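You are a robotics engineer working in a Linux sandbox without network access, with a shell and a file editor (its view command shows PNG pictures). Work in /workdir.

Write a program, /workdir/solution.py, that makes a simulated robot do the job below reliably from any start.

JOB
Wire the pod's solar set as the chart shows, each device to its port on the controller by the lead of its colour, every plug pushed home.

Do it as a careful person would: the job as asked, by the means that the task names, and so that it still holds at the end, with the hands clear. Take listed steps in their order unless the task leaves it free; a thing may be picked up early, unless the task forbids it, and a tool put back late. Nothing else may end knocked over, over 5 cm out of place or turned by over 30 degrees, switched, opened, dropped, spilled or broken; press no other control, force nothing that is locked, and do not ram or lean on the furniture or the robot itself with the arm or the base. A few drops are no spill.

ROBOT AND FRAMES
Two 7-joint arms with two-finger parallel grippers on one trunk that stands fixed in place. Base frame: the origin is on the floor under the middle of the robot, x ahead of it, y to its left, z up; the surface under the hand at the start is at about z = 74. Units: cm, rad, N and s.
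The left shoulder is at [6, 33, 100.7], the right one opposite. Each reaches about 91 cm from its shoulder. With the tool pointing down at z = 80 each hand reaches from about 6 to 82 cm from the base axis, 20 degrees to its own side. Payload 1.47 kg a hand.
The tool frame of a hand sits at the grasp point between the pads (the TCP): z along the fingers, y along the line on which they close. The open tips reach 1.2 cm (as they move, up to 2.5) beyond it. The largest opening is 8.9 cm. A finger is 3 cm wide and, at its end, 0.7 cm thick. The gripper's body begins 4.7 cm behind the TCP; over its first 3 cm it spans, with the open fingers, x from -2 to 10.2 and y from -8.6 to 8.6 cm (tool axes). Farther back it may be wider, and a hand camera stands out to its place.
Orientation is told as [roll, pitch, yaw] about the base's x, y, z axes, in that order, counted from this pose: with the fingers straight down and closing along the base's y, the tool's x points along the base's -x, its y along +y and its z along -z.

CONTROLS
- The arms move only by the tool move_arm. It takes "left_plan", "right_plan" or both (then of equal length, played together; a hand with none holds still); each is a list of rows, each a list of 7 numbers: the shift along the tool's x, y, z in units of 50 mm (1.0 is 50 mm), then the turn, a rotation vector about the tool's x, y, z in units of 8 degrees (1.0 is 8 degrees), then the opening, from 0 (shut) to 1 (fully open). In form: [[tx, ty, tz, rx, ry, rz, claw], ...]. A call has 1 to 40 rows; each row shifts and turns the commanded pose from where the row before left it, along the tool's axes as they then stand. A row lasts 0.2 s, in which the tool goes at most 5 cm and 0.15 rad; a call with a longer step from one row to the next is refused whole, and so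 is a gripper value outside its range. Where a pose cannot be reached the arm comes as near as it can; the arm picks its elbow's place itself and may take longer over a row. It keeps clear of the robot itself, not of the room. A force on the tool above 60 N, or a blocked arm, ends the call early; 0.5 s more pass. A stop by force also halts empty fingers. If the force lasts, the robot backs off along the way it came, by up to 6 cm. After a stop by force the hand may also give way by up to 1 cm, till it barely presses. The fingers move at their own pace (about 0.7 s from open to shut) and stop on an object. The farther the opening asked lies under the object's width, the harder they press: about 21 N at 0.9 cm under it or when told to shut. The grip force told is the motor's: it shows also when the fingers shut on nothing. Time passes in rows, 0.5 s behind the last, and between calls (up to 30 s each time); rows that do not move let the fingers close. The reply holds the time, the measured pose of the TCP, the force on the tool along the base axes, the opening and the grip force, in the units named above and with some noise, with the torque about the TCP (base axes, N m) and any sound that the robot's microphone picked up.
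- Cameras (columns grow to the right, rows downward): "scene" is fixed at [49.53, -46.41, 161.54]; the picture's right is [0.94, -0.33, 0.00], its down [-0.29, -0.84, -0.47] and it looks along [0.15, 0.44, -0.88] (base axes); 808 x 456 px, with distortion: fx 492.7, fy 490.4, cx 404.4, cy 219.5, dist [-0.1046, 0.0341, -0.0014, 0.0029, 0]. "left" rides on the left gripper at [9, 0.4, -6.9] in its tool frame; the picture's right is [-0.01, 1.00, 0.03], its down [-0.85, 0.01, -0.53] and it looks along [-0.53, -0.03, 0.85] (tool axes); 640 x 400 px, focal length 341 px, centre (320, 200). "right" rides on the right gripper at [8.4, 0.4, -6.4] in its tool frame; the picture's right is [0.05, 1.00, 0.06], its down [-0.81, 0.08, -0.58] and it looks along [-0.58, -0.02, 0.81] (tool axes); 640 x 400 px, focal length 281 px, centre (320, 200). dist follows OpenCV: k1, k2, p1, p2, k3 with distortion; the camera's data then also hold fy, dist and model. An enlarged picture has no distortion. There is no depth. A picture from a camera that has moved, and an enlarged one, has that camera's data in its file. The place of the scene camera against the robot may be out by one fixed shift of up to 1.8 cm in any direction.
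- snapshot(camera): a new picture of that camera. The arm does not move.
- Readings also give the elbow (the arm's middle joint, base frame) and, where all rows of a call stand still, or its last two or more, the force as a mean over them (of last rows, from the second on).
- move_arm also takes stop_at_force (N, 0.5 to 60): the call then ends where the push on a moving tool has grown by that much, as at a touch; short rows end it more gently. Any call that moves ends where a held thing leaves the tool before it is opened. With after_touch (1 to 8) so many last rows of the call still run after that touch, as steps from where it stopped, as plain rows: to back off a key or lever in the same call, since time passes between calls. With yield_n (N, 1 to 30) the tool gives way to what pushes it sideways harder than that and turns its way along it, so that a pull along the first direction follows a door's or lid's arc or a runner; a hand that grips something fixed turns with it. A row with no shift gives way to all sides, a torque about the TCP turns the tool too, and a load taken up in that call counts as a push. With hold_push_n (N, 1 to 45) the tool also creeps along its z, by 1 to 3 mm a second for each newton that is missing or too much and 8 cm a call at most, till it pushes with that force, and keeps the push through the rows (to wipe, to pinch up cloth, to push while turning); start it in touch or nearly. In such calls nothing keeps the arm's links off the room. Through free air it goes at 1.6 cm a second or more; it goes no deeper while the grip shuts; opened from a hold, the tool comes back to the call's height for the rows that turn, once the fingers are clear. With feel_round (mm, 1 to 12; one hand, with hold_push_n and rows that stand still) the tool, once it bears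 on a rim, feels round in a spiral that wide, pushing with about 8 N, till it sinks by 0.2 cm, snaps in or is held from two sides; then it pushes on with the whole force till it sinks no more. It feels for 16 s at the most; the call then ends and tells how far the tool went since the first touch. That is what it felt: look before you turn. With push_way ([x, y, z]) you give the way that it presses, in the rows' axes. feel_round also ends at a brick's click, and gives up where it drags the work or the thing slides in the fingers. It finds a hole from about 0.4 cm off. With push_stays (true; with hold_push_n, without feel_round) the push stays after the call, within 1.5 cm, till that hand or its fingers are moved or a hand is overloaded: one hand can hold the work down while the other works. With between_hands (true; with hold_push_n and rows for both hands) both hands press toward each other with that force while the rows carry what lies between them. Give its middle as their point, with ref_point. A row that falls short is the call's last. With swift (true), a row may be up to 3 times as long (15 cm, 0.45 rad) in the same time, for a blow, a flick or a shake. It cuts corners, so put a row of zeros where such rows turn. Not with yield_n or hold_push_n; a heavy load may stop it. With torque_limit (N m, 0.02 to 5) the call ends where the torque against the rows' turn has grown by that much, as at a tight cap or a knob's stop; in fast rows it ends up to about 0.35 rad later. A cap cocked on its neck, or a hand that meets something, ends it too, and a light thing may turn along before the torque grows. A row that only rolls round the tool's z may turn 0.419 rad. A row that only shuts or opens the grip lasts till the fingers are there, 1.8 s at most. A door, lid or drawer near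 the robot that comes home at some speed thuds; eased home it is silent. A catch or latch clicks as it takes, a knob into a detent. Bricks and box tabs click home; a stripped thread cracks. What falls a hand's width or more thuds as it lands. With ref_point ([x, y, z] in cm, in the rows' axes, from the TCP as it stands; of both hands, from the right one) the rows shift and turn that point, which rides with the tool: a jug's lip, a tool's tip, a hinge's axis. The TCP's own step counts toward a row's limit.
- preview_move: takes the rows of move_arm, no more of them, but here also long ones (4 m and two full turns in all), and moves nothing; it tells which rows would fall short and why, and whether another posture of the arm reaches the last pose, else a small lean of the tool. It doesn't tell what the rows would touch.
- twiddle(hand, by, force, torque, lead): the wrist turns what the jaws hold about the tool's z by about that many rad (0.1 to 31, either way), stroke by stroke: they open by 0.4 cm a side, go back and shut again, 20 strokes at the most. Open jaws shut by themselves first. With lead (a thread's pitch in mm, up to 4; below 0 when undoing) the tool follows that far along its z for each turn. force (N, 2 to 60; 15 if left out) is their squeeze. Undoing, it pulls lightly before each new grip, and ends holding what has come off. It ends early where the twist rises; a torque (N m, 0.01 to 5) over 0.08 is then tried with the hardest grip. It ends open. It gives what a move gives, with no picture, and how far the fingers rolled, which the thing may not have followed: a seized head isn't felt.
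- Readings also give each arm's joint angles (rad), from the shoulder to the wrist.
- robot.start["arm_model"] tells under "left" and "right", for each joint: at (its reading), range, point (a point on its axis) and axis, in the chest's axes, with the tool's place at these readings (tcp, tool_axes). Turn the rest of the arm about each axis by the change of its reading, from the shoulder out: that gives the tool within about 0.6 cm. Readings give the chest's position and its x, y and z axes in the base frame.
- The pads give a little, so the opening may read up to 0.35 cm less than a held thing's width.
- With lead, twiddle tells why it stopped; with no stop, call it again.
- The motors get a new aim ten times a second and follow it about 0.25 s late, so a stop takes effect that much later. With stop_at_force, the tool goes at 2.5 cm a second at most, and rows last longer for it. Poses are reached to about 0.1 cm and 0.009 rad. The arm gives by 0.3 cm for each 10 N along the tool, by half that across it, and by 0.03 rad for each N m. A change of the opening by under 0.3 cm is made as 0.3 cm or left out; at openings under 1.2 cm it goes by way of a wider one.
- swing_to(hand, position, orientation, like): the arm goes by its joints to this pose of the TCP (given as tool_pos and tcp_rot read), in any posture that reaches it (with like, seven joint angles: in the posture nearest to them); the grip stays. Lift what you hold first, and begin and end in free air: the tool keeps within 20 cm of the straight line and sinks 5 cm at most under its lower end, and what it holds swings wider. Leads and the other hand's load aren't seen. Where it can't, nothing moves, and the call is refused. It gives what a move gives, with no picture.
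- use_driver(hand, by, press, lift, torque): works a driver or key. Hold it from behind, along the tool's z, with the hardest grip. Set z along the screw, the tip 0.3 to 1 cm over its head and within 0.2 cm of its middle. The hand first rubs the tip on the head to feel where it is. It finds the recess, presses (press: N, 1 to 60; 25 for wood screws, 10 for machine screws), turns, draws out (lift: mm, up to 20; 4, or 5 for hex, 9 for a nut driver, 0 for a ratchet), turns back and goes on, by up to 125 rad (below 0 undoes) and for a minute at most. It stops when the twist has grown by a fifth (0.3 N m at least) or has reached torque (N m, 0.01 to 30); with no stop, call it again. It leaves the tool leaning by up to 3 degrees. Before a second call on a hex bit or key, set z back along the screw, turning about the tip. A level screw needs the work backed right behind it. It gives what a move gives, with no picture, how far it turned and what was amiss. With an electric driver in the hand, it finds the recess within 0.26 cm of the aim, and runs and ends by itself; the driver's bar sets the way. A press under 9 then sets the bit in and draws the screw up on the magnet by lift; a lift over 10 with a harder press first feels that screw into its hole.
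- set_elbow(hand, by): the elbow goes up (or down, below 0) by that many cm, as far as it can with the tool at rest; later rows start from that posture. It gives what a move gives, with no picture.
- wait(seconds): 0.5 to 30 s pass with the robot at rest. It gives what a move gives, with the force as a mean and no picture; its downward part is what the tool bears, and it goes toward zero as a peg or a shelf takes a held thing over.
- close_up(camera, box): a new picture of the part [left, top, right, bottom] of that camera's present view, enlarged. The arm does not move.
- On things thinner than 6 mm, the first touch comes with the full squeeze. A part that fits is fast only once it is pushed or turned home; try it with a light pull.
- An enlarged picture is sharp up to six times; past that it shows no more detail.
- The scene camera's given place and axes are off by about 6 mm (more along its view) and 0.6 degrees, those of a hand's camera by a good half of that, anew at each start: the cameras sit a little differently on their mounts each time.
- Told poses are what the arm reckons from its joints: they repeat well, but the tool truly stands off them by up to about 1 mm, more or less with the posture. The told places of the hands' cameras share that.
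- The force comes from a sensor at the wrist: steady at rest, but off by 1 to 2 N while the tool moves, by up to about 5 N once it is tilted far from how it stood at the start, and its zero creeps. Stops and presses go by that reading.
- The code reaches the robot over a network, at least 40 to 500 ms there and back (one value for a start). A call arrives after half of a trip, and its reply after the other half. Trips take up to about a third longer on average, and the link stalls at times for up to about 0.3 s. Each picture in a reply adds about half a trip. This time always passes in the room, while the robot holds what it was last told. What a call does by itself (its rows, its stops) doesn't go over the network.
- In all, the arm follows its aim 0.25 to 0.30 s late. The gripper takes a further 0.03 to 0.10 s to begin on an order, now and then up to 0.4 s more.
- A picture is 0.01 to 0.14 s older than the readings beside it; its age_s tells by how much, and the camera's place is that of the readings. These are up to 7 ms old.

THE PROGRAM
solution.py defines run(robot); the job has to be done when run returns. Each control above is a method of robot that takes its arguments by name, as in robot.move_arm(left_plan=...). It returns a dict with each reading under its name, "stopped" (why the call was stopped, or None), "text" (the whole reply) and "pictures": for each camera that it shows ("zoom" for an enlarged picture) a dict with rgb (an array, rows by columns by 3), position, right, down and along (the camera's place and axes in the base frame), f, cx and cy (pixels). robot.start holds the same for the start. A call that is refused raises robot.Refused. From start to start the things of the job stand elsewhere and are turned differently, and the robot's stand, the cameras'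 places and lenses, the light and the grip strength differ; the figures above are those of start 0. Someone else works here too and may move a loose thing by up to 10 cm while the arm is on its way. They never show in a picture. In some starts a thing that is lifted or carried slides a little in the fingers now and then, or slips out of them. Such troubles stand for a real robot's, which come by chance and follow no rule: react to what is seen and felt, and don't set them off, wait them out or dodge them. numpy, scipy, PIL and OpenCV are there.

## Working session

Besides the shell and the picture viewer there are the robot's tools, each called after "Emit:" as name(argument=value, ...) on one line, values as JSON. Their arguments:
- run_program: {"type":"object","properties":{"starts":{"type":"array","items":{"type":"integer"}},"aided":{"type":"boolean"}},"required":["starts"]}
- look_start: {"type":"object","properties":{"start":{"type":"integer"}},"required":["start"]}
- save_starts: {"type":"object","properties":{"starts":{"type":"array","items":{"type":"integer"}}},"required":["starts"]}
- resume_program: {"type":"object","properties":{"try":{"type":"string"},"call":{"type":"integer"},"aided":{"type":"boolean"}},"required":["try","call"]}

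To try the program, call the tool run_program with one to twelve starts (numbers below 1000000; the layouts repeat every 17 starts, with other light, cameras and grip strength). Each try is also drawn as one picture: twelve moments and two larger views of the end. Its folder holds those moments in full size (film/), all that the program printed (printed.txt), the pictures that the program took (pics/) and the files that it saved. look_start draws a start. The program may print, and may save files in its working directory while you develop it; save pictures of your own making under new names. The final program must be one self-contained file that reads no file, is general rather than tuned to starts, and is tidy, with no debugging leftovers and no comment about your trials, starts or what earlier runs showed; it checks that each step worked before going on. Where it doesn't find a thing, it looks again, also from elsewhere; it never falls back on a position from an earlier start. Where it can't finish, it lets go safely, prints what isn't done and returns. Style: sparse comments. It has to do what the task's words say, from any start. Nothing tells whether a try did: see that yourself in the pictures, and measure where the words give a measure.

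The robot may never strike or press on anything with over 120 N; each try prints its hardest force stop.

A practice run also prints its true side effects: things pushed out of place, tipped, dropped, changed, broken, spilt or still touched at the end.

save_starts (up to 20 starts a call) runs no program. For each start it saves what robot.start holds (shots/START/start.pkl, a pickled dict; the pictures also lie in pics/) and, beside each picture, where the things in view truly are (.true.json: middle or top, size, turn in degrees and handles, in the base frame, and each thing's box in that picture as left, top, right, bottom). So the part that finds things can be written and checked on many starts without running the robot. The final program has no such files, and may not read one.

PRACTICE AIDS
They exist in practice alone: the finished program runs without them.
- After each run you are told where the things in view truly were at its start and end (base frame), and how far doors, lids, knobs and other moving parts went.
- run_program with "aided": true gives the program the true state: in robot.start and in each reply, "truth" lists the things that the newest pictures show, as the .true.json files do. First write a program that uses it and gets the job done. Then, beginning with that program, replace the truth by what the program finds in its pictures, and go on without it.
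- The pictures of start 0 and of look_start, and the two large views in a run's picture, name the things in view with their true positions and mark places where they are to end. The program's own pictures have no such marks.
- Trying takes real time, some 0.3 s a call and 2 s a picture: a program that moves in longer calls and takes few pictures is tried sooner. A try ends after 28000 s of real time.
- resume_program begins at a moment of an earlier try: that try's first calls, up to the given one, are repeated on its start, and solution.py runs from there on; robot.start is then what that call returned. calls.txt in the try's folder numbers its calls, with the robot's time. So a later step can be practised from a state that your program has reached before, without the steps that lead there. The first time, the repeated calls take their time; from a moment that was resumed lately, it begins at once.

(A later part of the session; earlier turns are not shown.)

Emit:
run_program(starts=[171,172,173,174,176,177,178,179,184,185,186,187])

```text
start 171: the program ran to its end; ended at 878 s after 489 calls; force stops 0; side effects: none; picture: runs/022_start171/film.png
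truly, at the start (base frame, cm): yellow lead middle [49.6, -8.2, 73.4]; yellow plug middle [48.5, 15.2, 73.7], turned 173.0 degrees; yellow plug middle [46.4, -31.3, 73.7], turned -18.0 degrees; red lead middle [59.6, 18.3, 73.3]; red plug middle [54.0, 41.4, 73.7], turned 18.0 degrees; red plug middle [62.5, -5.4, 73.7], turned 174.0 degrees; purple lead middle [45.3, 1.3, 73.3]; purple plug middle [44.1, 25.1, 73.7], turned 171.0 degrees; purple plug middle [43.6, -22.4, 73.7], turned 9.0 degrees; blue lead middle [58.4, -6.3, 73.4]; blue plug middle [56.9, 15.6, 73.7], turned -39.0 degrees; blue plug middle [60.1, -27.9, 73.7], turned -43.0 degrees; green lead middle [51.5, 13.4, 73.3]; green plug middle [48.9, 36.3, 73.7], turned -23.0 degrees; green plug middle [55.4, -9.9, 73.7], turned -179.0 degrees; fudge box middle [34.4, -50.4, 80.5], turned 170.0 degrees
truly, at the end (base frame, cm): yellow lead middle [70.5, 24.2, 80.6]; yellow plug middle [66.3, 39.3, 78.2], turned 24.0 degrees; yellow plug middle [66.8, 7.5, 78.2], turned -122.0 degrees; red lead middle [69.8, 17.4, 80.5]; red plug middle [66.6, 23.8, 78.2], turned 20.0 degrees; red plug middle [66.7, 11.6, 78.2], turned -103.0 degrees; purple lead middle [72.8, -9.2, 82.0]; purple plug middle [67.0, -5.0, 78.2], turned -97.0 degrees; purple plug middle [67.4, -14.2, 78.2], turned 176.0 degrees; blue lead middle [73.6, -9.7, 81.5]; blue plug middle [66.8, 3.3, 78.2], turned -5.0 degrees; blue plug middle [67.5, -23.9, 78.2], turned 164.0 degrees; green lead middle [68.7, -16.7, 80.7]; green plug middle [66.9, -0.8, 78.2], turned 13.0 degrees; green plug middle [67.7, -33.7, 78.2], turned 158.0 degrees; fudge box middle [34.4, -50.4, 80.5], turned 170.0 degrees
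truly, parts that move: electrical kit case lid turns from 0 (shut) to 105 (open) degrees: -0 at the start, -0 to -0 on the way, -0 at the end
All five leads are wired.

start 172: the program ran to its end; ended at 899 s after 498 calls; force stops 0; side effects: none; picture: runs/022_start172/film.png
truly, at the start (base frame, cm): yellow lead middle [41.5, -9.7, 74.7]; yellow plug middle [44.5, 12.5, 74.9], turned -39.0 degrees; yellow plug middle [47.4, -32.5, 74.9], turned -160.0 degrees; red lead middle [62.7, 10.9, 74.5]; red plug middle [65.7, 34.7, 74.9], turned -7.0 degrees; red plug middle [59.9, -12.9, 74.9], turned 172.0 degrees; purple lead middle [45.3, -2.3, 74.5]; purple plug middle [48.3, 21.4, 74.9], turned 71.0 degrees; purple plug middle [42.3, -26.1, 74.9], turned 11.0 degrees; blue lead middle [52.2, -9.8, 74.5]; blue plug middle [56.0, 13.5, 74.9], turned 13.0 degrees; blue plug middle [54.6, -33.1, 74.9], turned -164.0 degrees; green lead middle [58.9, 3.5, 74.5]; green plug middle [58.6, 27.5, 74.9], turned 147.0 degrees; green plug middle [59.4, -20.4, 74.9], turned 10.0 degrees; chutney jar middle [41.9, 38.8, 79.0], turned -125.0 degrees
truly, at the end (base frame, cm): yellow lead middle [73.1, 15.0, 84.8]; yellow plug middle [70.5, 31.6, 79.4], turned 27.0 degrees; yellow plug middle [67.0, -0.1, 79.4], turned 172.0 degrees; red lead middle [72.6, 10.1, 80.9]; red plug middle [67.5, 4.0, 79.4], turned 125.0 degrees; red plug middle [68.9, 16.2, 79.4], turned -170.0 degrees; purple lead middle [73.4, -17.9, 82.7]; purple plug middle [65.8, -12.4, 79.4], turned -37.0 degrees; purple plug middle [65.0, -21.6, 79.4], turned 157.0 degrees; blue lead middle [71.5, -18.4, 83.8]; blue plug middle [66.6, -4.2, 79.4], turned -18.0 degrees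; blue plug middle [63.8, -31.2, 79.4], turned 151.0 degrees; green lead middle [64.5, -24.4, 81.5]; green plug middle [66.2, -8.3, 79.4], turned 5.0 degrees; green plug middle [62.9, -41.0, 79.4], turned 143.0 degrees; chutney jar middle [41.9, 38.8, 79.0], turned -125.0 degrees
All five leads are wired.

start 173: the program ran to its end; ended at 858 s after 538 calls; force stops 0; side effects: none; picture: runs/022_start173/film.png
truly, at the start (base frame, cm): yellow lead middle [41.5, -10.8, 73.6]; yellow plug middle [54.7, 8.4, 73.9], turned -53.0 degrees; yellow plug middle [40.5, -31.4, 73.8], turned -128.0 degrees; red lead middle [63.0, 5.6, 73.5]; red plug middle [63.3, 29.6, 73.8], turned 3.0 degrees; red plug middle [63.5, -18.2, 74.2], turned 174.0 degrees; purple lead middle [49.3, -1.3, 73.6]; purple plug middle [51.7, 18.9, 73.8], turned -49.0 degrees; purple plug middle [46.4, -22.6, 73.8], turned 148.0 degrees; blue lead middle [62.7, -22.7, 73.5]; blue plug middle [56.0, -1.1, 73.8], turned 42.0 degrees; blue plug middle [63.1, -46.6, 73.8], turned 178.0 degrees; green lead middle [52.5, -7.3, 73.7]; green plug middle [54.6, 15.7, 73.8], turned 156.0 degrees; green plug middle [57.4, -30.5, 73.8], turned 17.0 degrees; baked bean tin middle [37.8, -50.9, 78.6], turned 50.0 degrees
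truly, at the end (base frame, cm): yellow lead middle [71.4, 12.4, 83.1]; yellow plug middle [67.8, 29.0, 78.4], turned 10.0 degrees; yellow plug middle [67.5, -2.8, 78.4], turned -170.0 degrees; red lead middle [71.9, 7.1, 84.9]; red plug middle [67.5, 1.4, 78.4], turned 103.0 degrees; red plug middle [67.7, 13.5, 78.4], turned 176.0 degrees; purple lead middle [74.4, -18.0, 79.6]; purple plug middle [67.4, -15.4, 78.4], turned -6.0 degrees; purple plug middle [67.5, -24.5, 78.4], turned 162.0 degrees; blue lead middle [72.5, -22.8, 81.1]; blue plug middle [67.4, -34.2, 78.4], turned -18.0 degrees; blue plug middle [67.5, -7.0, 78.4], turned 62.0 degrees; green lead middle [72.4, -27.4, 82.8]; green plug middle [67.5, -11.2, 78.4], turned -34.0 degrees; green plug middle [67.4, -44.0, 78.4], turned -147.0 degrees; baked bean tin middle [37.8, -50.9, 78.6], turned 50.0 degrees
All five leads are wired.

start 174: the program ran to its end; ended at 908 s after 544 calls; force stops 0; side effects: none; picture: runs/022_start174/film.png
truly, at the start (base frame, cm): yellow lead middle [52.3, -0.5, 74.4]; yellow plug middle [52.5, 23.2, 74.7], turned 172.0 degrees; yellow plug middle [47.1, -23.0, 74.7], turned -35.0 degrees; red lead middle [67.1, 14.1, 74.3]; red plug middle [64.3, 36.9, 74.7], turned -146.0 degrees; red plug middle [66.9, -9.9, 74.7], turned 0.0 degrees; purple lead middle [55.8, 14.2, 74.4]; purple plug middle [61.0, 35.9, 74.7], turned -43.0 degrees; purple plug middle [46.4, -7.0, 74.7], turned 163.0 degrees; blue lead middle [63.0, -1.4, 74.4]; blue plug middle [56.3, 21.0, 74.7], turned 31.0 degrees; blue plug middle [58.4, -22.4, 74.7], turned -63.0 degrees; green lead middle [59.9, 4.7, 74.3]; green plug middle [64.8, 27.8, 74.7],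 turned 175.0 degrees; green plug middle [59.3, -18.9, 74.7], turned 6.0 degrees; tea caddy middle [56.7, 57.8, 81.0], turned -127.0 degrees
truly, at the end (base frame, cm): yellow lead middle [78.0, 20.8, 81.8]; yellow plug middle [75.4, 36.6, 79.3], turned -36.0 degrees; yellow plug middle [72.5, 4.9, 79.3], turned -78.0 degrees; red lead middle [75.6, 11.9, 82.4]; red plug middle [74.0, 21.1, 79.3], turned 26.0 degrees; red plug middle [72.7, 9.2, 79.3], turned -161.0 degrees; purple lead middle [77.2, -13.5, 83.0]; purple plug middle [71.3, -7.9, 79.3], turned -156.0 degrees; purple plug middle [70.6, -16.7, 79.3], turned 142.0 degrees; blue lead middle [77.2, -12.9, 82.3]; blue plug middle [72.0, 0.7, 79.3], turned -12.0 degrees; blue plug middle [69.7, -26.4, 79.3], turned 174.0 degrees; green lead middle [71.2, -21.1, 81.0]; green plug middle [71.7, -3.6, 79.3], turned -104.0 degrees; green plug middle [68.9, -36.2, 79.3], turned 156.0 degrees; tea caddy middle [56.7, 57.8, 81.0], turned -127.0 degrees
All five leads are wired.

start 176: the program ran to its end; ended at 882 s after 549 calls; force stops 0; side effects: none; picture: runs/022_start176/film.png
truly, at the start (base frame, cm): yellow lead middle [47.6, -8.1, 74.4]; yellow plug middle [45.6, 15.9, 74.8], turned 23.0 degrees; yellow plug middle [49.6, -32.0, 74.8], turned 17.0 degrees; red lead middle [51.1, -4.0, 74.5]; red plug middle [62.9, 16.7, 74.8], turned 137.0 degrees; red plug middle [41.1, -25.7, 74.8], turned -24.0 degrees; purple lead middle [61.1, 8.5, 74.4]; purple plug middle [60.3, 32.2, 74.8], turned 13.0 degrees; purple plug middle [61.8, -15.5, 74.8], turned -176.0 degrees; blue lead middle [59.0, -14.8, 74.5]; blue plug middle [59.1, 9.3, 74.8], turned 178.0 degrees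; blue plug middle [60.5, -38.8, 74.8], turned 3.0 degrees; green lead middle [50.4, -0.1, 74.6]; green plug middle [49.1, 23.6, 74.8], turned -166.0 degrees; green plug middle [53.1, -23.9, 74.8], turned 10.0 degrees; firewood log middle [43.2, -53.6, 86.1], turned 124.0 degrees
truly, at the end (base frame, cm): yellow lead middle [71.9, 10.4, 84.8]; yellow plug middle [68.7, 26.6, 79.6], turned 17.0 degrees; yellow plug middle [66.7, -4.9, 79.6], turned -139.0 degrees; red lead middle [70.4, 4.5, 81.9]; red plug middle [67.7, 11.2, 79.6], turned 0.0 degrees; red plug middle [66.9, -0.6, 79.6], turned -115.0 degrees; purple lead middle [71.4, -21.7, 83.8]; purple plug middle [65.3, -26.7, 79.6], turned -10.0 degrees; purple plug middle [65.9, -18.0, 79.6], turned 89.0 degrees; blue lead middle [71.8, -23.9, 81.8]; blue plug middle [64.8, -36.4, 79.6], turned -33.0 degrees; blue plug middle [66.4, -9.3, 79.6], turned 100.0 degrees; green lead middle [66.6, -29.6, 81.7]; green plug middle [66.2, -13.7, 79.6], turned 15.0 degrees; green plug middle [64.1, -46.2, 79.6], turned 133.0 degrees; firewood log middle [43.2, -53.6, 86.1], turned 124.0 degrees
All five leads are wired.

start 177: the program ran to its end; ended at 851 s after 465 calls; force stops 0; side effects: none; picture: runs/022_start177/film.png
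truly, at the start (base frame, cm): yellow lead middle [47.7, -17.7, 74.1]; yellow plug middle [48.4, 5.9, 74.5], turned 175.0 degrees; yellow plug middle [42.9, -40.2, 74.5], turned -30.0 degrees; red lead middle [58.3, 8.4, 74.1]; red plug middle [57.6, 32.2, 74.5], turned 13.0 degrees; red plug middle [59.6, -15.5, 74.5], turned 4.0 degrees; purple lead middle [43.8, 6.7, 74.2]; purple plug middle [44.4, 29.5, 74.5], turned -25.0 degrees; purple plug middle [37.3, -14.5, 74.5], turned 145.0 degrees; blue lead middle [56.1, -9.8, 74.1]; blue plug middle [59.4, 13.0, 74.5], turned -18.0 degrees; blue plug middle [57.6, -32.9, 74.5], turned 156.0 degrees; green lead middle [46.8, 0.0, 74.1]; green plug middle [49.8, 23.8, 74.5], turned 154.0 degrees; green plug middle [43.8, -23.7, 74.5], turned -3.0 degrees; poncho box middle [36.6, 53.3, 82.8], turned 40.0 degrees
truly, at the end (base frame, cm): yellow lead middle [69.1, 17.5, 84.1]; yellow plug middle [63.8, 33.2, 79.0], turned 30.0 degrees; yellow plug middle [63.7, 1.3, 79.0], turned 177.0 degrees; red lead middle [71.0, 11.6, 84.4]; red plug middle [63.8, 17.7, 79.0], turned 12.0 degrees; red plug middle [63.7, 5.5, 79.0], turned -131.0 degrees; purple lead middle [65.6, -11.9, 83.0]; purple plug middle [63.7, -11.2, 79.0], turned 22.0 degrees; purple plug middle [63.9, -20.4, 79.0], turned 164.0 degrees; blue lead middle [69.9, -16.3, 81.9]; blue plug middle [63.7, -2.9, 79.0], turned 20.0 degrees; blue plug middle [63.8, -30.1, 79.0], turned 138.0 degrees; green lead middle [65.5, -22.9, 80.9]; green plug middle [63.7, -7.0, 79.0], turned 20.0 degrees; green plug middle [63.9, -39.9, 79.0], turned 147.0 degrees; poncho box middle [36.6, 53.3, 82.8], turned 40.0 degrees
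truly, parts that move: electrical kit case lid turns from 0 (shut) to 105 (open) degrees: -0 at the start, -0 to -0 on the way, -0 at the end
All five leads are wired.

start 178: the program ran to its end; ended at 996 s after 559 calls; force stops 0; side effects: none; picture: runs/022_start178/film.png
truly, at the start (base frame, cm): yellow lead middle [55.3, -10.9, 73.8]; yellow plug middle [56.3, 12.9, 74.1], turned -4.0 degrees; yellow plug middle [58.8, -34.1, 74.2], turned -176.0 degrees; red lead middle [63.4, 10.1, 73.8]; red plug middle [58.4, 33.3, 74.2], turned 23.0 degrees; red plug middle [67.6, -13.4, 74.2], turned -163.0 degrees; purple lead middle [44.7, 16.9, 73.8]; purple plug middle [53.0, 35.1, 74.1], turned -59.0 degrees; purple plug middle [52.2, -4.0, 74.1], turned -151.0 degrees; blue lead middle [59.3, -14.1, 73.9]; blue plug middle [56.9, 8.5, 74.2], turned 173.0 degrees; blue plug middle [69.3, -35.4, 74.1], turned 23.0 degrees; green lead middle [64.8, -4.0, 74.2]; green plug middle [57.8, 18.8, 74.2], turned -167.0 degrees; green plug middle [68.7, -27.0, 74.3], turned -37.0 degrees
truly, at the end (base frame, cm): yellow lead middle [74.1, 22.3, 84.1]; yellow plug middle [67.6, 36.9, 78.8], turned 26.0 degrees; yellow plug middle [70.2, 5.3, 78.8], turned -163.0 degrees; red lead middle [71.8, 12.3, 82.0]; red plug middle [68.9, 21.5, 78.8], turned 15.0 degrees; red plug middle [69.8, 9.6, 78.8], turned -140.0 degrees; purple lead middle [74.6, -8.8, 82.1]; purple plug middle [71.2, -7.5, 78.8], turned -42.0 degrees; purple plug middle [72.1, -16.4, 78.8], turned 172.0 degrees; blue lead middle [76.9, -13.1, 81.6]; blue plug middle [72.8, -26.1, 78.8], turned -6.0 degrees; blue plug middle [70.5, 1.0, 78.8], turned 63.0 degrees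; green lead middle [73.6, -20.6, 82.9]; green plug middle [73.6, -35.9, 78.8], turned 15.0 degrees; green plug middle [70.9, -3.2, 78.8], turned 25.0 degrees
All five leads are wired.

start 179: the program ran to its end; ended at 915 s after 500 calls; force stops 0; side effects: none; picture: runs/022_start179/film.png
truly, at the start (base frame, cm): yellow lead middle [44.0, 2.8, 73.5]; yellow plug middle [53.6, 22.3, 73.8], turned 126.0 degrees; yellow plug middle [46.0, -20.1, 73.8], turned 13.0 degrees; red lead middle [57.4, 7.1, 73.4]; red plug middle [56.7, 30.8, 73.8], turned 174.0 degrees; red plug middle [60.9, -16.5, 73.8], turned 8.0 degrees; purple lead middle [44.2, 10.9, 73.4]; purple plug middle [42.6, 34.7, 73.8], turned 1.0 degrees; purple plug middle [47.0, -12.8, 73.8], turned 11.0 degrees; blue lead middle [53.4, -16.8, 73.4]; blue plug middle [52.8, 5.0, 73.8], turned -32.0 degrees; blue plug middle [56.1, -38.8, 73.8], turned -20.0 degrees; green lead middle [58.6, -5.2, 73.5]; green plug middle [59.7, 18.3, 73.8], turned 160.0 degrees; green plug middle [60.7, -28.8, 73.8], turned 0.0 degrees
truly, at the end (base frame, cm): yellow lead middle [69.6, 22.3, 83.3]; yellow plug middle [63.6, 37.9, 78.3], turned 28.0 degrees; yellow plug middle [64.5, 6.1, 78.3], turned 177.0 degrees; red lead middle [66.3, 13.8, 83.7]; red plug middle [64.0, 22.4, 78.3], turned 23.0 degrees; red plug middle [64.4, 10.1, 78.3], turned -139.0 degrees; purple lead middle [73.1, -10.6, 80.2]; purple plug middle [64.9, -6.4, 78.3], turned -37.0 degrees; purple plug middle [65.3, -15.6, 78.3], turned 173.0 degrees; blue lead middle [71.5, -11.7, 83.1]; blue plug middle [64.6, 1.8, 78.3], turned -10.0 degrees; blue plug middle [65.6, -25.3, 78.3], turned 166.0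 degrees; green lead middle [70.4, -18.6, 83.1]; green plug middle [64.8, -2.2, 78.3], turned 10.0 degrees; green plug middle [66.0, -35.1, 78.3], turned 154.0 degrees
All five leads are wired.

start 184: the program ran to its end; ended at 801 s after 500 calls; force stops 0; side effects: none; picture: runs/022_start184/film.png
truly, at the start (base frame, cm): yellow lead middle [50.3, 5.6, 74.8]; yellow plug middle [42.7, 28.1, 75.0], turned -157.0 degrees; yellow plug middle [48.8, -16.5, 75.0], turned -47.0 degrees; red lead middle [64.2, 17.7, 74.7]; red plug middle [62.8, 41.7, 75.0], turned 13.0 degrees; red plug middle [65.6, -6.3, 75.0], turned 28.0 degrees; purple lead middle [54.0, 16.1, 75.1]; purple plug middle [60.3, 37.4, 75.0], turned -163.0 degrees; purple plug middle [45.9, -5.4, 75.0], turned -20.0 degrees; blue lead middle [62.2, -0.7, 74.8]; blue plug middle [65.7, 22.8, 75.0], turned -6.0 degrees; blue plug middle [55.9, -23.5, 75.0], turned 174.0 degrees; green lead middle [59.2, -8.6, 74.8]; green plug middle [58.5, 13.4, 75.0], turned -32.0 degrees; green plug middle [67.1, -30.8, 75.0], turned -170.0 degrees
truly, at the end (base frame, cm): yellow lead middle [74.4, 23.2, 85.3]; yellow plug middle [69.5, 39.0, 79.7], turned 17.0 degrees; yellow plug middle [70.4, 7.3, 79.7], turned -148.0 degrees; red lead middle [72.5, 14.1, 83.1]; red plug middle [70.0, 23.5, 79.7], turned 20.0 degrees; red plug middle [70.2, 11.7, 79.7], turned -155.0 degrees; purple lead middle [76.0, -7.2, 84.7]; purple plug middle [70.8, -5.6, 79.7], turned -111.0 degrees; purple plug middle [71.1, -14.5, 79.7], turned -126.0 degrees; blue lead middle [76.9, -10.9, 82.4]; blue plug middle [70.4, 3.0, 79.7], turned -34.0 degrees; blue plug middle [71.3, -24.2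, 79.7], turned 139.0 degrees; green lead middle [72.0, -19.0, 81.8]; green plug middle [71.7, -34.0, 79.7], turned -18.0 degrees; green plug middle [70.6, -1.3, 79.7], turned 71.0 degrees; water bottle middle [54.5, 58.3, 84.3], turned 60.0 degrees
All five leads are wired.

start 185: the program ran to its end; ended at 897 s after 495 calls; force stops 0; side effects: none; picture: runs/022_start185/film.png
truly, at the start (base frame, cm): yellow lead middle [54.0, -16.8, 75.0]; yellow plug middle [51.9, 6.9, 75.3], turned -1.0 degrees; yellow plug middle [60.9, -39.4, 75.3], turned -156.0 degrees; red lead middle [59.0, -0.9, 75.0]; red plug middle [54.5, 22.4, 75.3], turned -166.0 degrees; red plug middle [61.3, -24.7, 75.3], turned 171.0 degrees; purple lead middle [41.8, -10.1, 75.0]; purple plug middle [48.3, 11.6, 75.3], turned -15.0 degrees; purple plug middle [46.4, -32.3, 75.3], turned 166.0 degrees; blue lead middle [51.4, -18.5, 75.0]; blue plug middle [49.2, 5.3, 75.3], turned 163.0 degrees; blue plug middle [53.6, -42.4, 75.3], turned 65.0 degrees; green lead middle [51.0, -16.0, 75.2]; green plug middle [56.1, 7.1, 75.3], turned -21.0 degrees; green plug middle [47.5, -39.5, 75.3], turned 162.0 degrees; poncho box middle [49.1, 43.2, 83.7], turned -170.0 degrees
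truly, at the end (base frame, cm): yellow lead middle [73.5, 6.0, 85.3]; yellow plug middle [70.3, 22.6, 79.8], turned 13.0 degrees; yellow plug middle [68.3, -9.2, 79.8], turned -168.0 degrees; red lead middle [73.1, -0.2, 83.5]; red plug middle [69.4, 7.1, 79.8], turned 2.0 degrees; red plug middle [68.5, -5.2, 79.8], turned -73.0 degrees; purple lead middle [74.7, -26.2, 80.6]; purple plug middle [67.6, -21.5, 79.8], turned -37.0 degrees; purple plug middle [67.3, -30.8, 79.8], turned 157.0 degrees; blue lead middle [73.7, -27.1, 84.0]; blue plug middle [68.1, -13.3, 79.8], turned -43.0 degrees; blue plug middle [66.6, -40.5, 79.8], turned 149.0 degrees; green lead middle [67.3, -34.3, 83.9]; green plug middle [67.8, -17.4, 79.8], turned -66.0 degrees; green plug middle [66.1, -50.3, 79.9], turned 145.0 degrees; poncho box middle [49.1, 43.2, 83.7], turned -170.0 degrees
All five leads are wired.

start 186: the program ran to its end; ended at 895 s after 522 calls; force stops 0; side effects: none; picture: runs/022_start186/film.png
truly, at the start (base frame, cm): yellow lead middle [43.7, 1.7, 75.1]; yellow plug middle [41.2, 25.6, 75.5], turned 31.0 degrees; yellow plug middle [46.2, -22.1, 75.5], turned 16.0 degrees; red lead middle [54.8, 17.9, 75.1]; red plug middle [58.4, 37.6, 75.5], turned -47.0 degrees; red plug middle [57.3, -4.1, 75.5], turned -17.0 degrees; purple lead middle [48.6, 21.6, 75.1]; purple plug middle [50.1, 45.5, 75.5], turned 171.0 degrees; purple plug middle [47.2, -2.3, 75.5], turned -1.0 degrees; blue lead middle [53.9, -9.1, 75.1]; blue plug middle [55.3, 13.7, 75.5], turned -14.0 degrees; blue plug middle [53.2, -30.5, 75.5], turned -58.0 degrees; green lead middle [47.9, 9.9, 75.5]; green plug middle [43.9, 32.6, 75.5], turned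 24.0 degrees; green plug middle [47.1, -12.9, 75.5], turned -156.0 degrees
truly, at the end (base frame, cm): yellow lead middle [68.5, 21.8, 85.2]; yellow plug middle [63.6, 37.9, 80.1], turned 36.0 degrees; yellow plug middle [64.2, 6.1, 80.1], turned -162.0 degrees; red lead middle [68.0, 16.1, 82.1]; red plug middle [64.0, 10.2, 80.1], turned 119.0 degrees; red plug middle [63.9, 22.4, 80.1], turned -162.0 degrees; purple lead middle [68.4, -9.0, 85.1]; purple plug middle [64.4, -6.5, 80.0], turned -79.0 degrees; purple plug middle [64.8, -15.6, 80.1], turned 168.0 degrees; blue lead middle [70.8, -11.2, 84.0]; blue plug middle [64.3, 1.9, 80.1], turned 10.0 degrees; blue plug middle [64.9, -25.3, 80.1], turned 170.0 degrees; green lead middle [66.8, -18.0, 81.9]; green plug middle [64.4, -2.3, 80.1], turned 9.0 degrees; green plug middle [65.1, -35.1, 80.1], turned 141.0 degrees
truly, parts that move: electrical kit case lid turns from 0 (shut) to 105 (open) degrees: -0 at the start, -0 to -0 on the way, -0 at the end
All five leads are wired.

start 187: the program ran to its end; ended at 895 s after 548 calls; force stops 0; side effects: none; picture: runs/022_start187/film.png
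truly, at the start (base frame, cm): yellow lead middle [49.4, -6.2, 74.5]; yellow plug middle [54.6, 17.0, 74.7], turned 162.0 degrees; yellow plug middle [46.2, -29.9, 74.7], turned -10.0 degrees; red lead middle [63.0, 15.1, 74.3]; red plug middle [66.8, 37.5, 74.7], turned -17.0 degrees; red plug middle [64.3, -7.9, 74.7], turned 175.0 degrees; purple lead middle [50.0, 2.0, 74.4]; purple plug middle [54.7, 25.4, 74.7], turned -16.0 degrees; purple plug middle [48.2, -21.7, 74.7], turned -177.0 degrees; blue lead middle [59.0, -10.2, 74.3]; blue plug middle [64.8, 13.0, 74.7], turned -135.0 degrees; blue plug middle [53.3, -33.4, 74.7], turned 64.0 degrees; green lead middle [58.4, 12.2, 74.3]; green plug middle [61.7, 35.9, 74.7], turned 14.0 degrees; green plug middle [55.6, -11.6, 74.7], turned -3.0 degrees; water bottle middle [41.7, -46.5, 84.0], turned -101.0 degrees
truly, at the end (base frame, cm): yellow lead middle [74.8, 19.6, 84.4]; yellow plug middle [71.8, 36.2, 79.2], turned 35.0 degrees; yellow plug middle [69.2, 4.4, 79.2], turned 167.0 degrees; red lead middle [71.8, 10.8, 82.4]; red plug middle [70.6, 20.8, 79.2], turned 19.0 degrees; red plug middle [69.4, 8.5, 79.2], turned -149.0 degrees; purple lead middle [69.5, -17.8, 81.0]; purple plug middle [68.1, -7.8, 79.2], turned -27.0 degrees; purple plug middle [67.7, -17.1, 79.2], turned -42.0 degrees; blue lead middle [74.1, -14.4, 83.8]; blue plug middle [68.9, 0.4, 79.2], turned -36.0 degrees; blue plug middle [66.8, -26.7, 79.2], turned 157.0 degrees; green lead middle [67.5, -20.8, 81.0]; green plug middle [68.5, -3.7, 79.2], turned -43.0 degrees; green plug middle [66.2, -36.6, 79.2], turned 145.0 degrees; baked bean tin middle [39.9, 40.8, 79.4], turned -145.0 degrees
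All five leads are wired.
```

View /workdir/runs/022_start178/film.png

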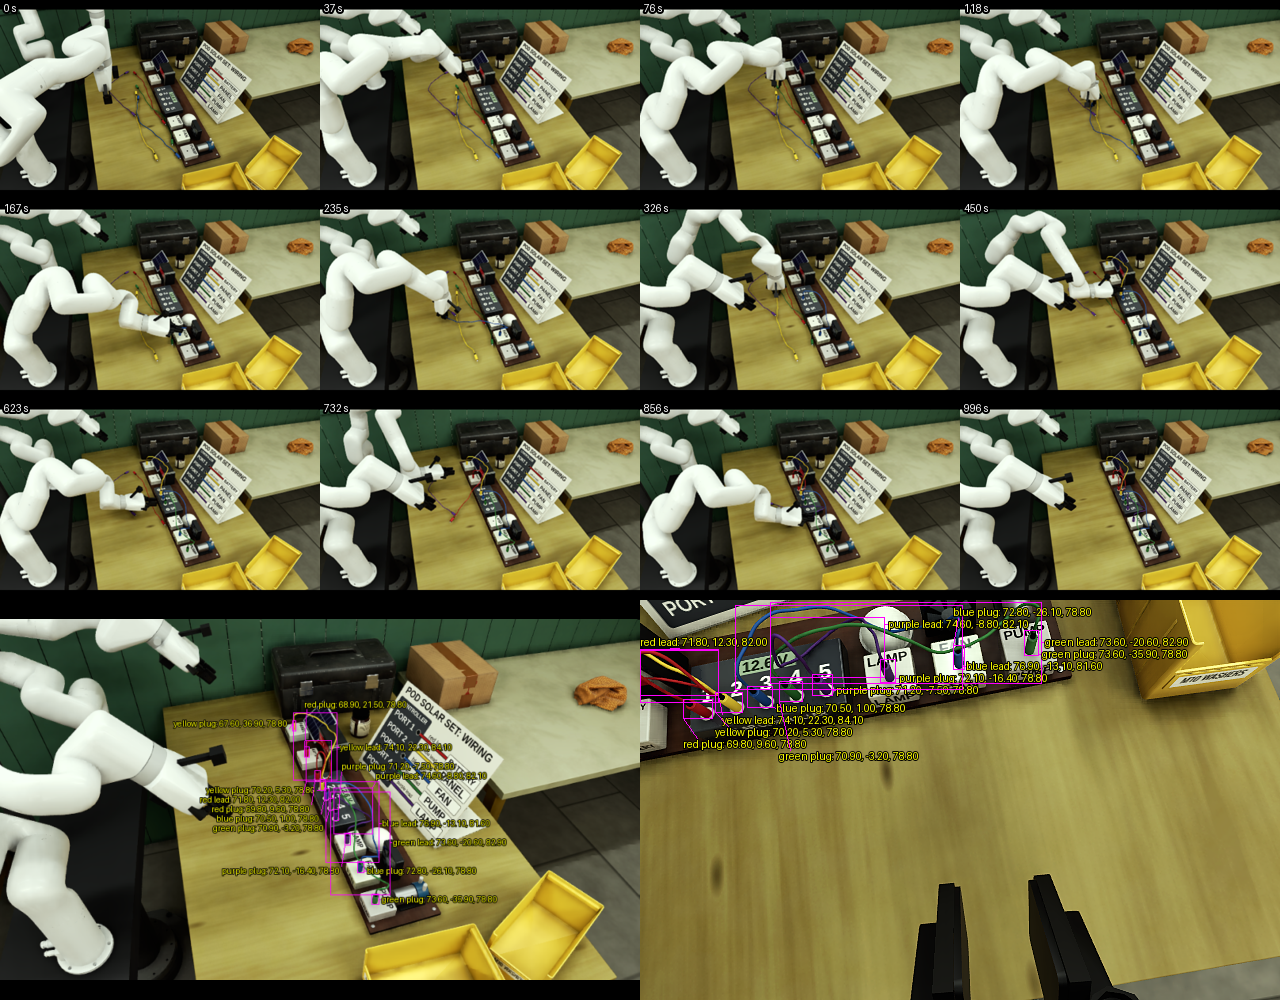

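```bash
cd /workdir && for d in runs/022_*; do echo "$d: $(cat $d/printed.txt | tr '\n' '|')"; done; ls runs/022_start178 runs/022_start178/film; ls runs/022_start178/pics | tail -24; head -5 runs/022_start178/calls.txt; df -h /workdir | tail -1
```

```text
runs/022_start171: All five leads are wired.|
runs/022_start172: All five leads are wired.|
runs/022_start173: All five leads are wired.|
runs/022_start174: All five leads are wired.|
runs/022_start176: All five leads are wired.|
runs/022_start177: All five leads are wired.|
runs/022_start178: All five leads are wired.|
runs/022_start179: All five leads are wired.|
runs/022_start184: All five leads are wired.|
runs/022_start185: All five leads are wired.|
runs/022_start186: All five leads are wired.|
runs/022_start187: All five leads are wired.|
runs/022_start178:
calls.txt
film
film.png
pics
printed.txt
solution.py

runs/022_start178/film:
00_0s.png
01_37s.png
02_76s.png
03_118s.png
04_167s.png
05_235s.png
06_326s.png
07_450s.png
08_623s.png
09_732s.png
10_856s.png
11_996s.png
578_zoom.json
578_zoom.png
592_zoom.json
592_zoom.png
598_zoom.json
598_zoom.png
599_zoom.json
599_zoom.png
600_zoom.json
600_zoom.png
602_zoom.json
602_zoom.png
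603_zoom.json
603_zoom.png
608_zoom.json
608_zoom.png
609_zoom.json
609_zoom.png
610_zoom.json
610_zoom.png
612_zoom.json
612_zoom.png
613_zoom.json
613_zoom.png
1 0.1 s snapshot
2 0.5 s snapshot
3 2.4 s move_arm
4 6.3 s swing_to
5 8.1 s move_arm
/dev/vda        252G  8.8G   73G  11% /
```

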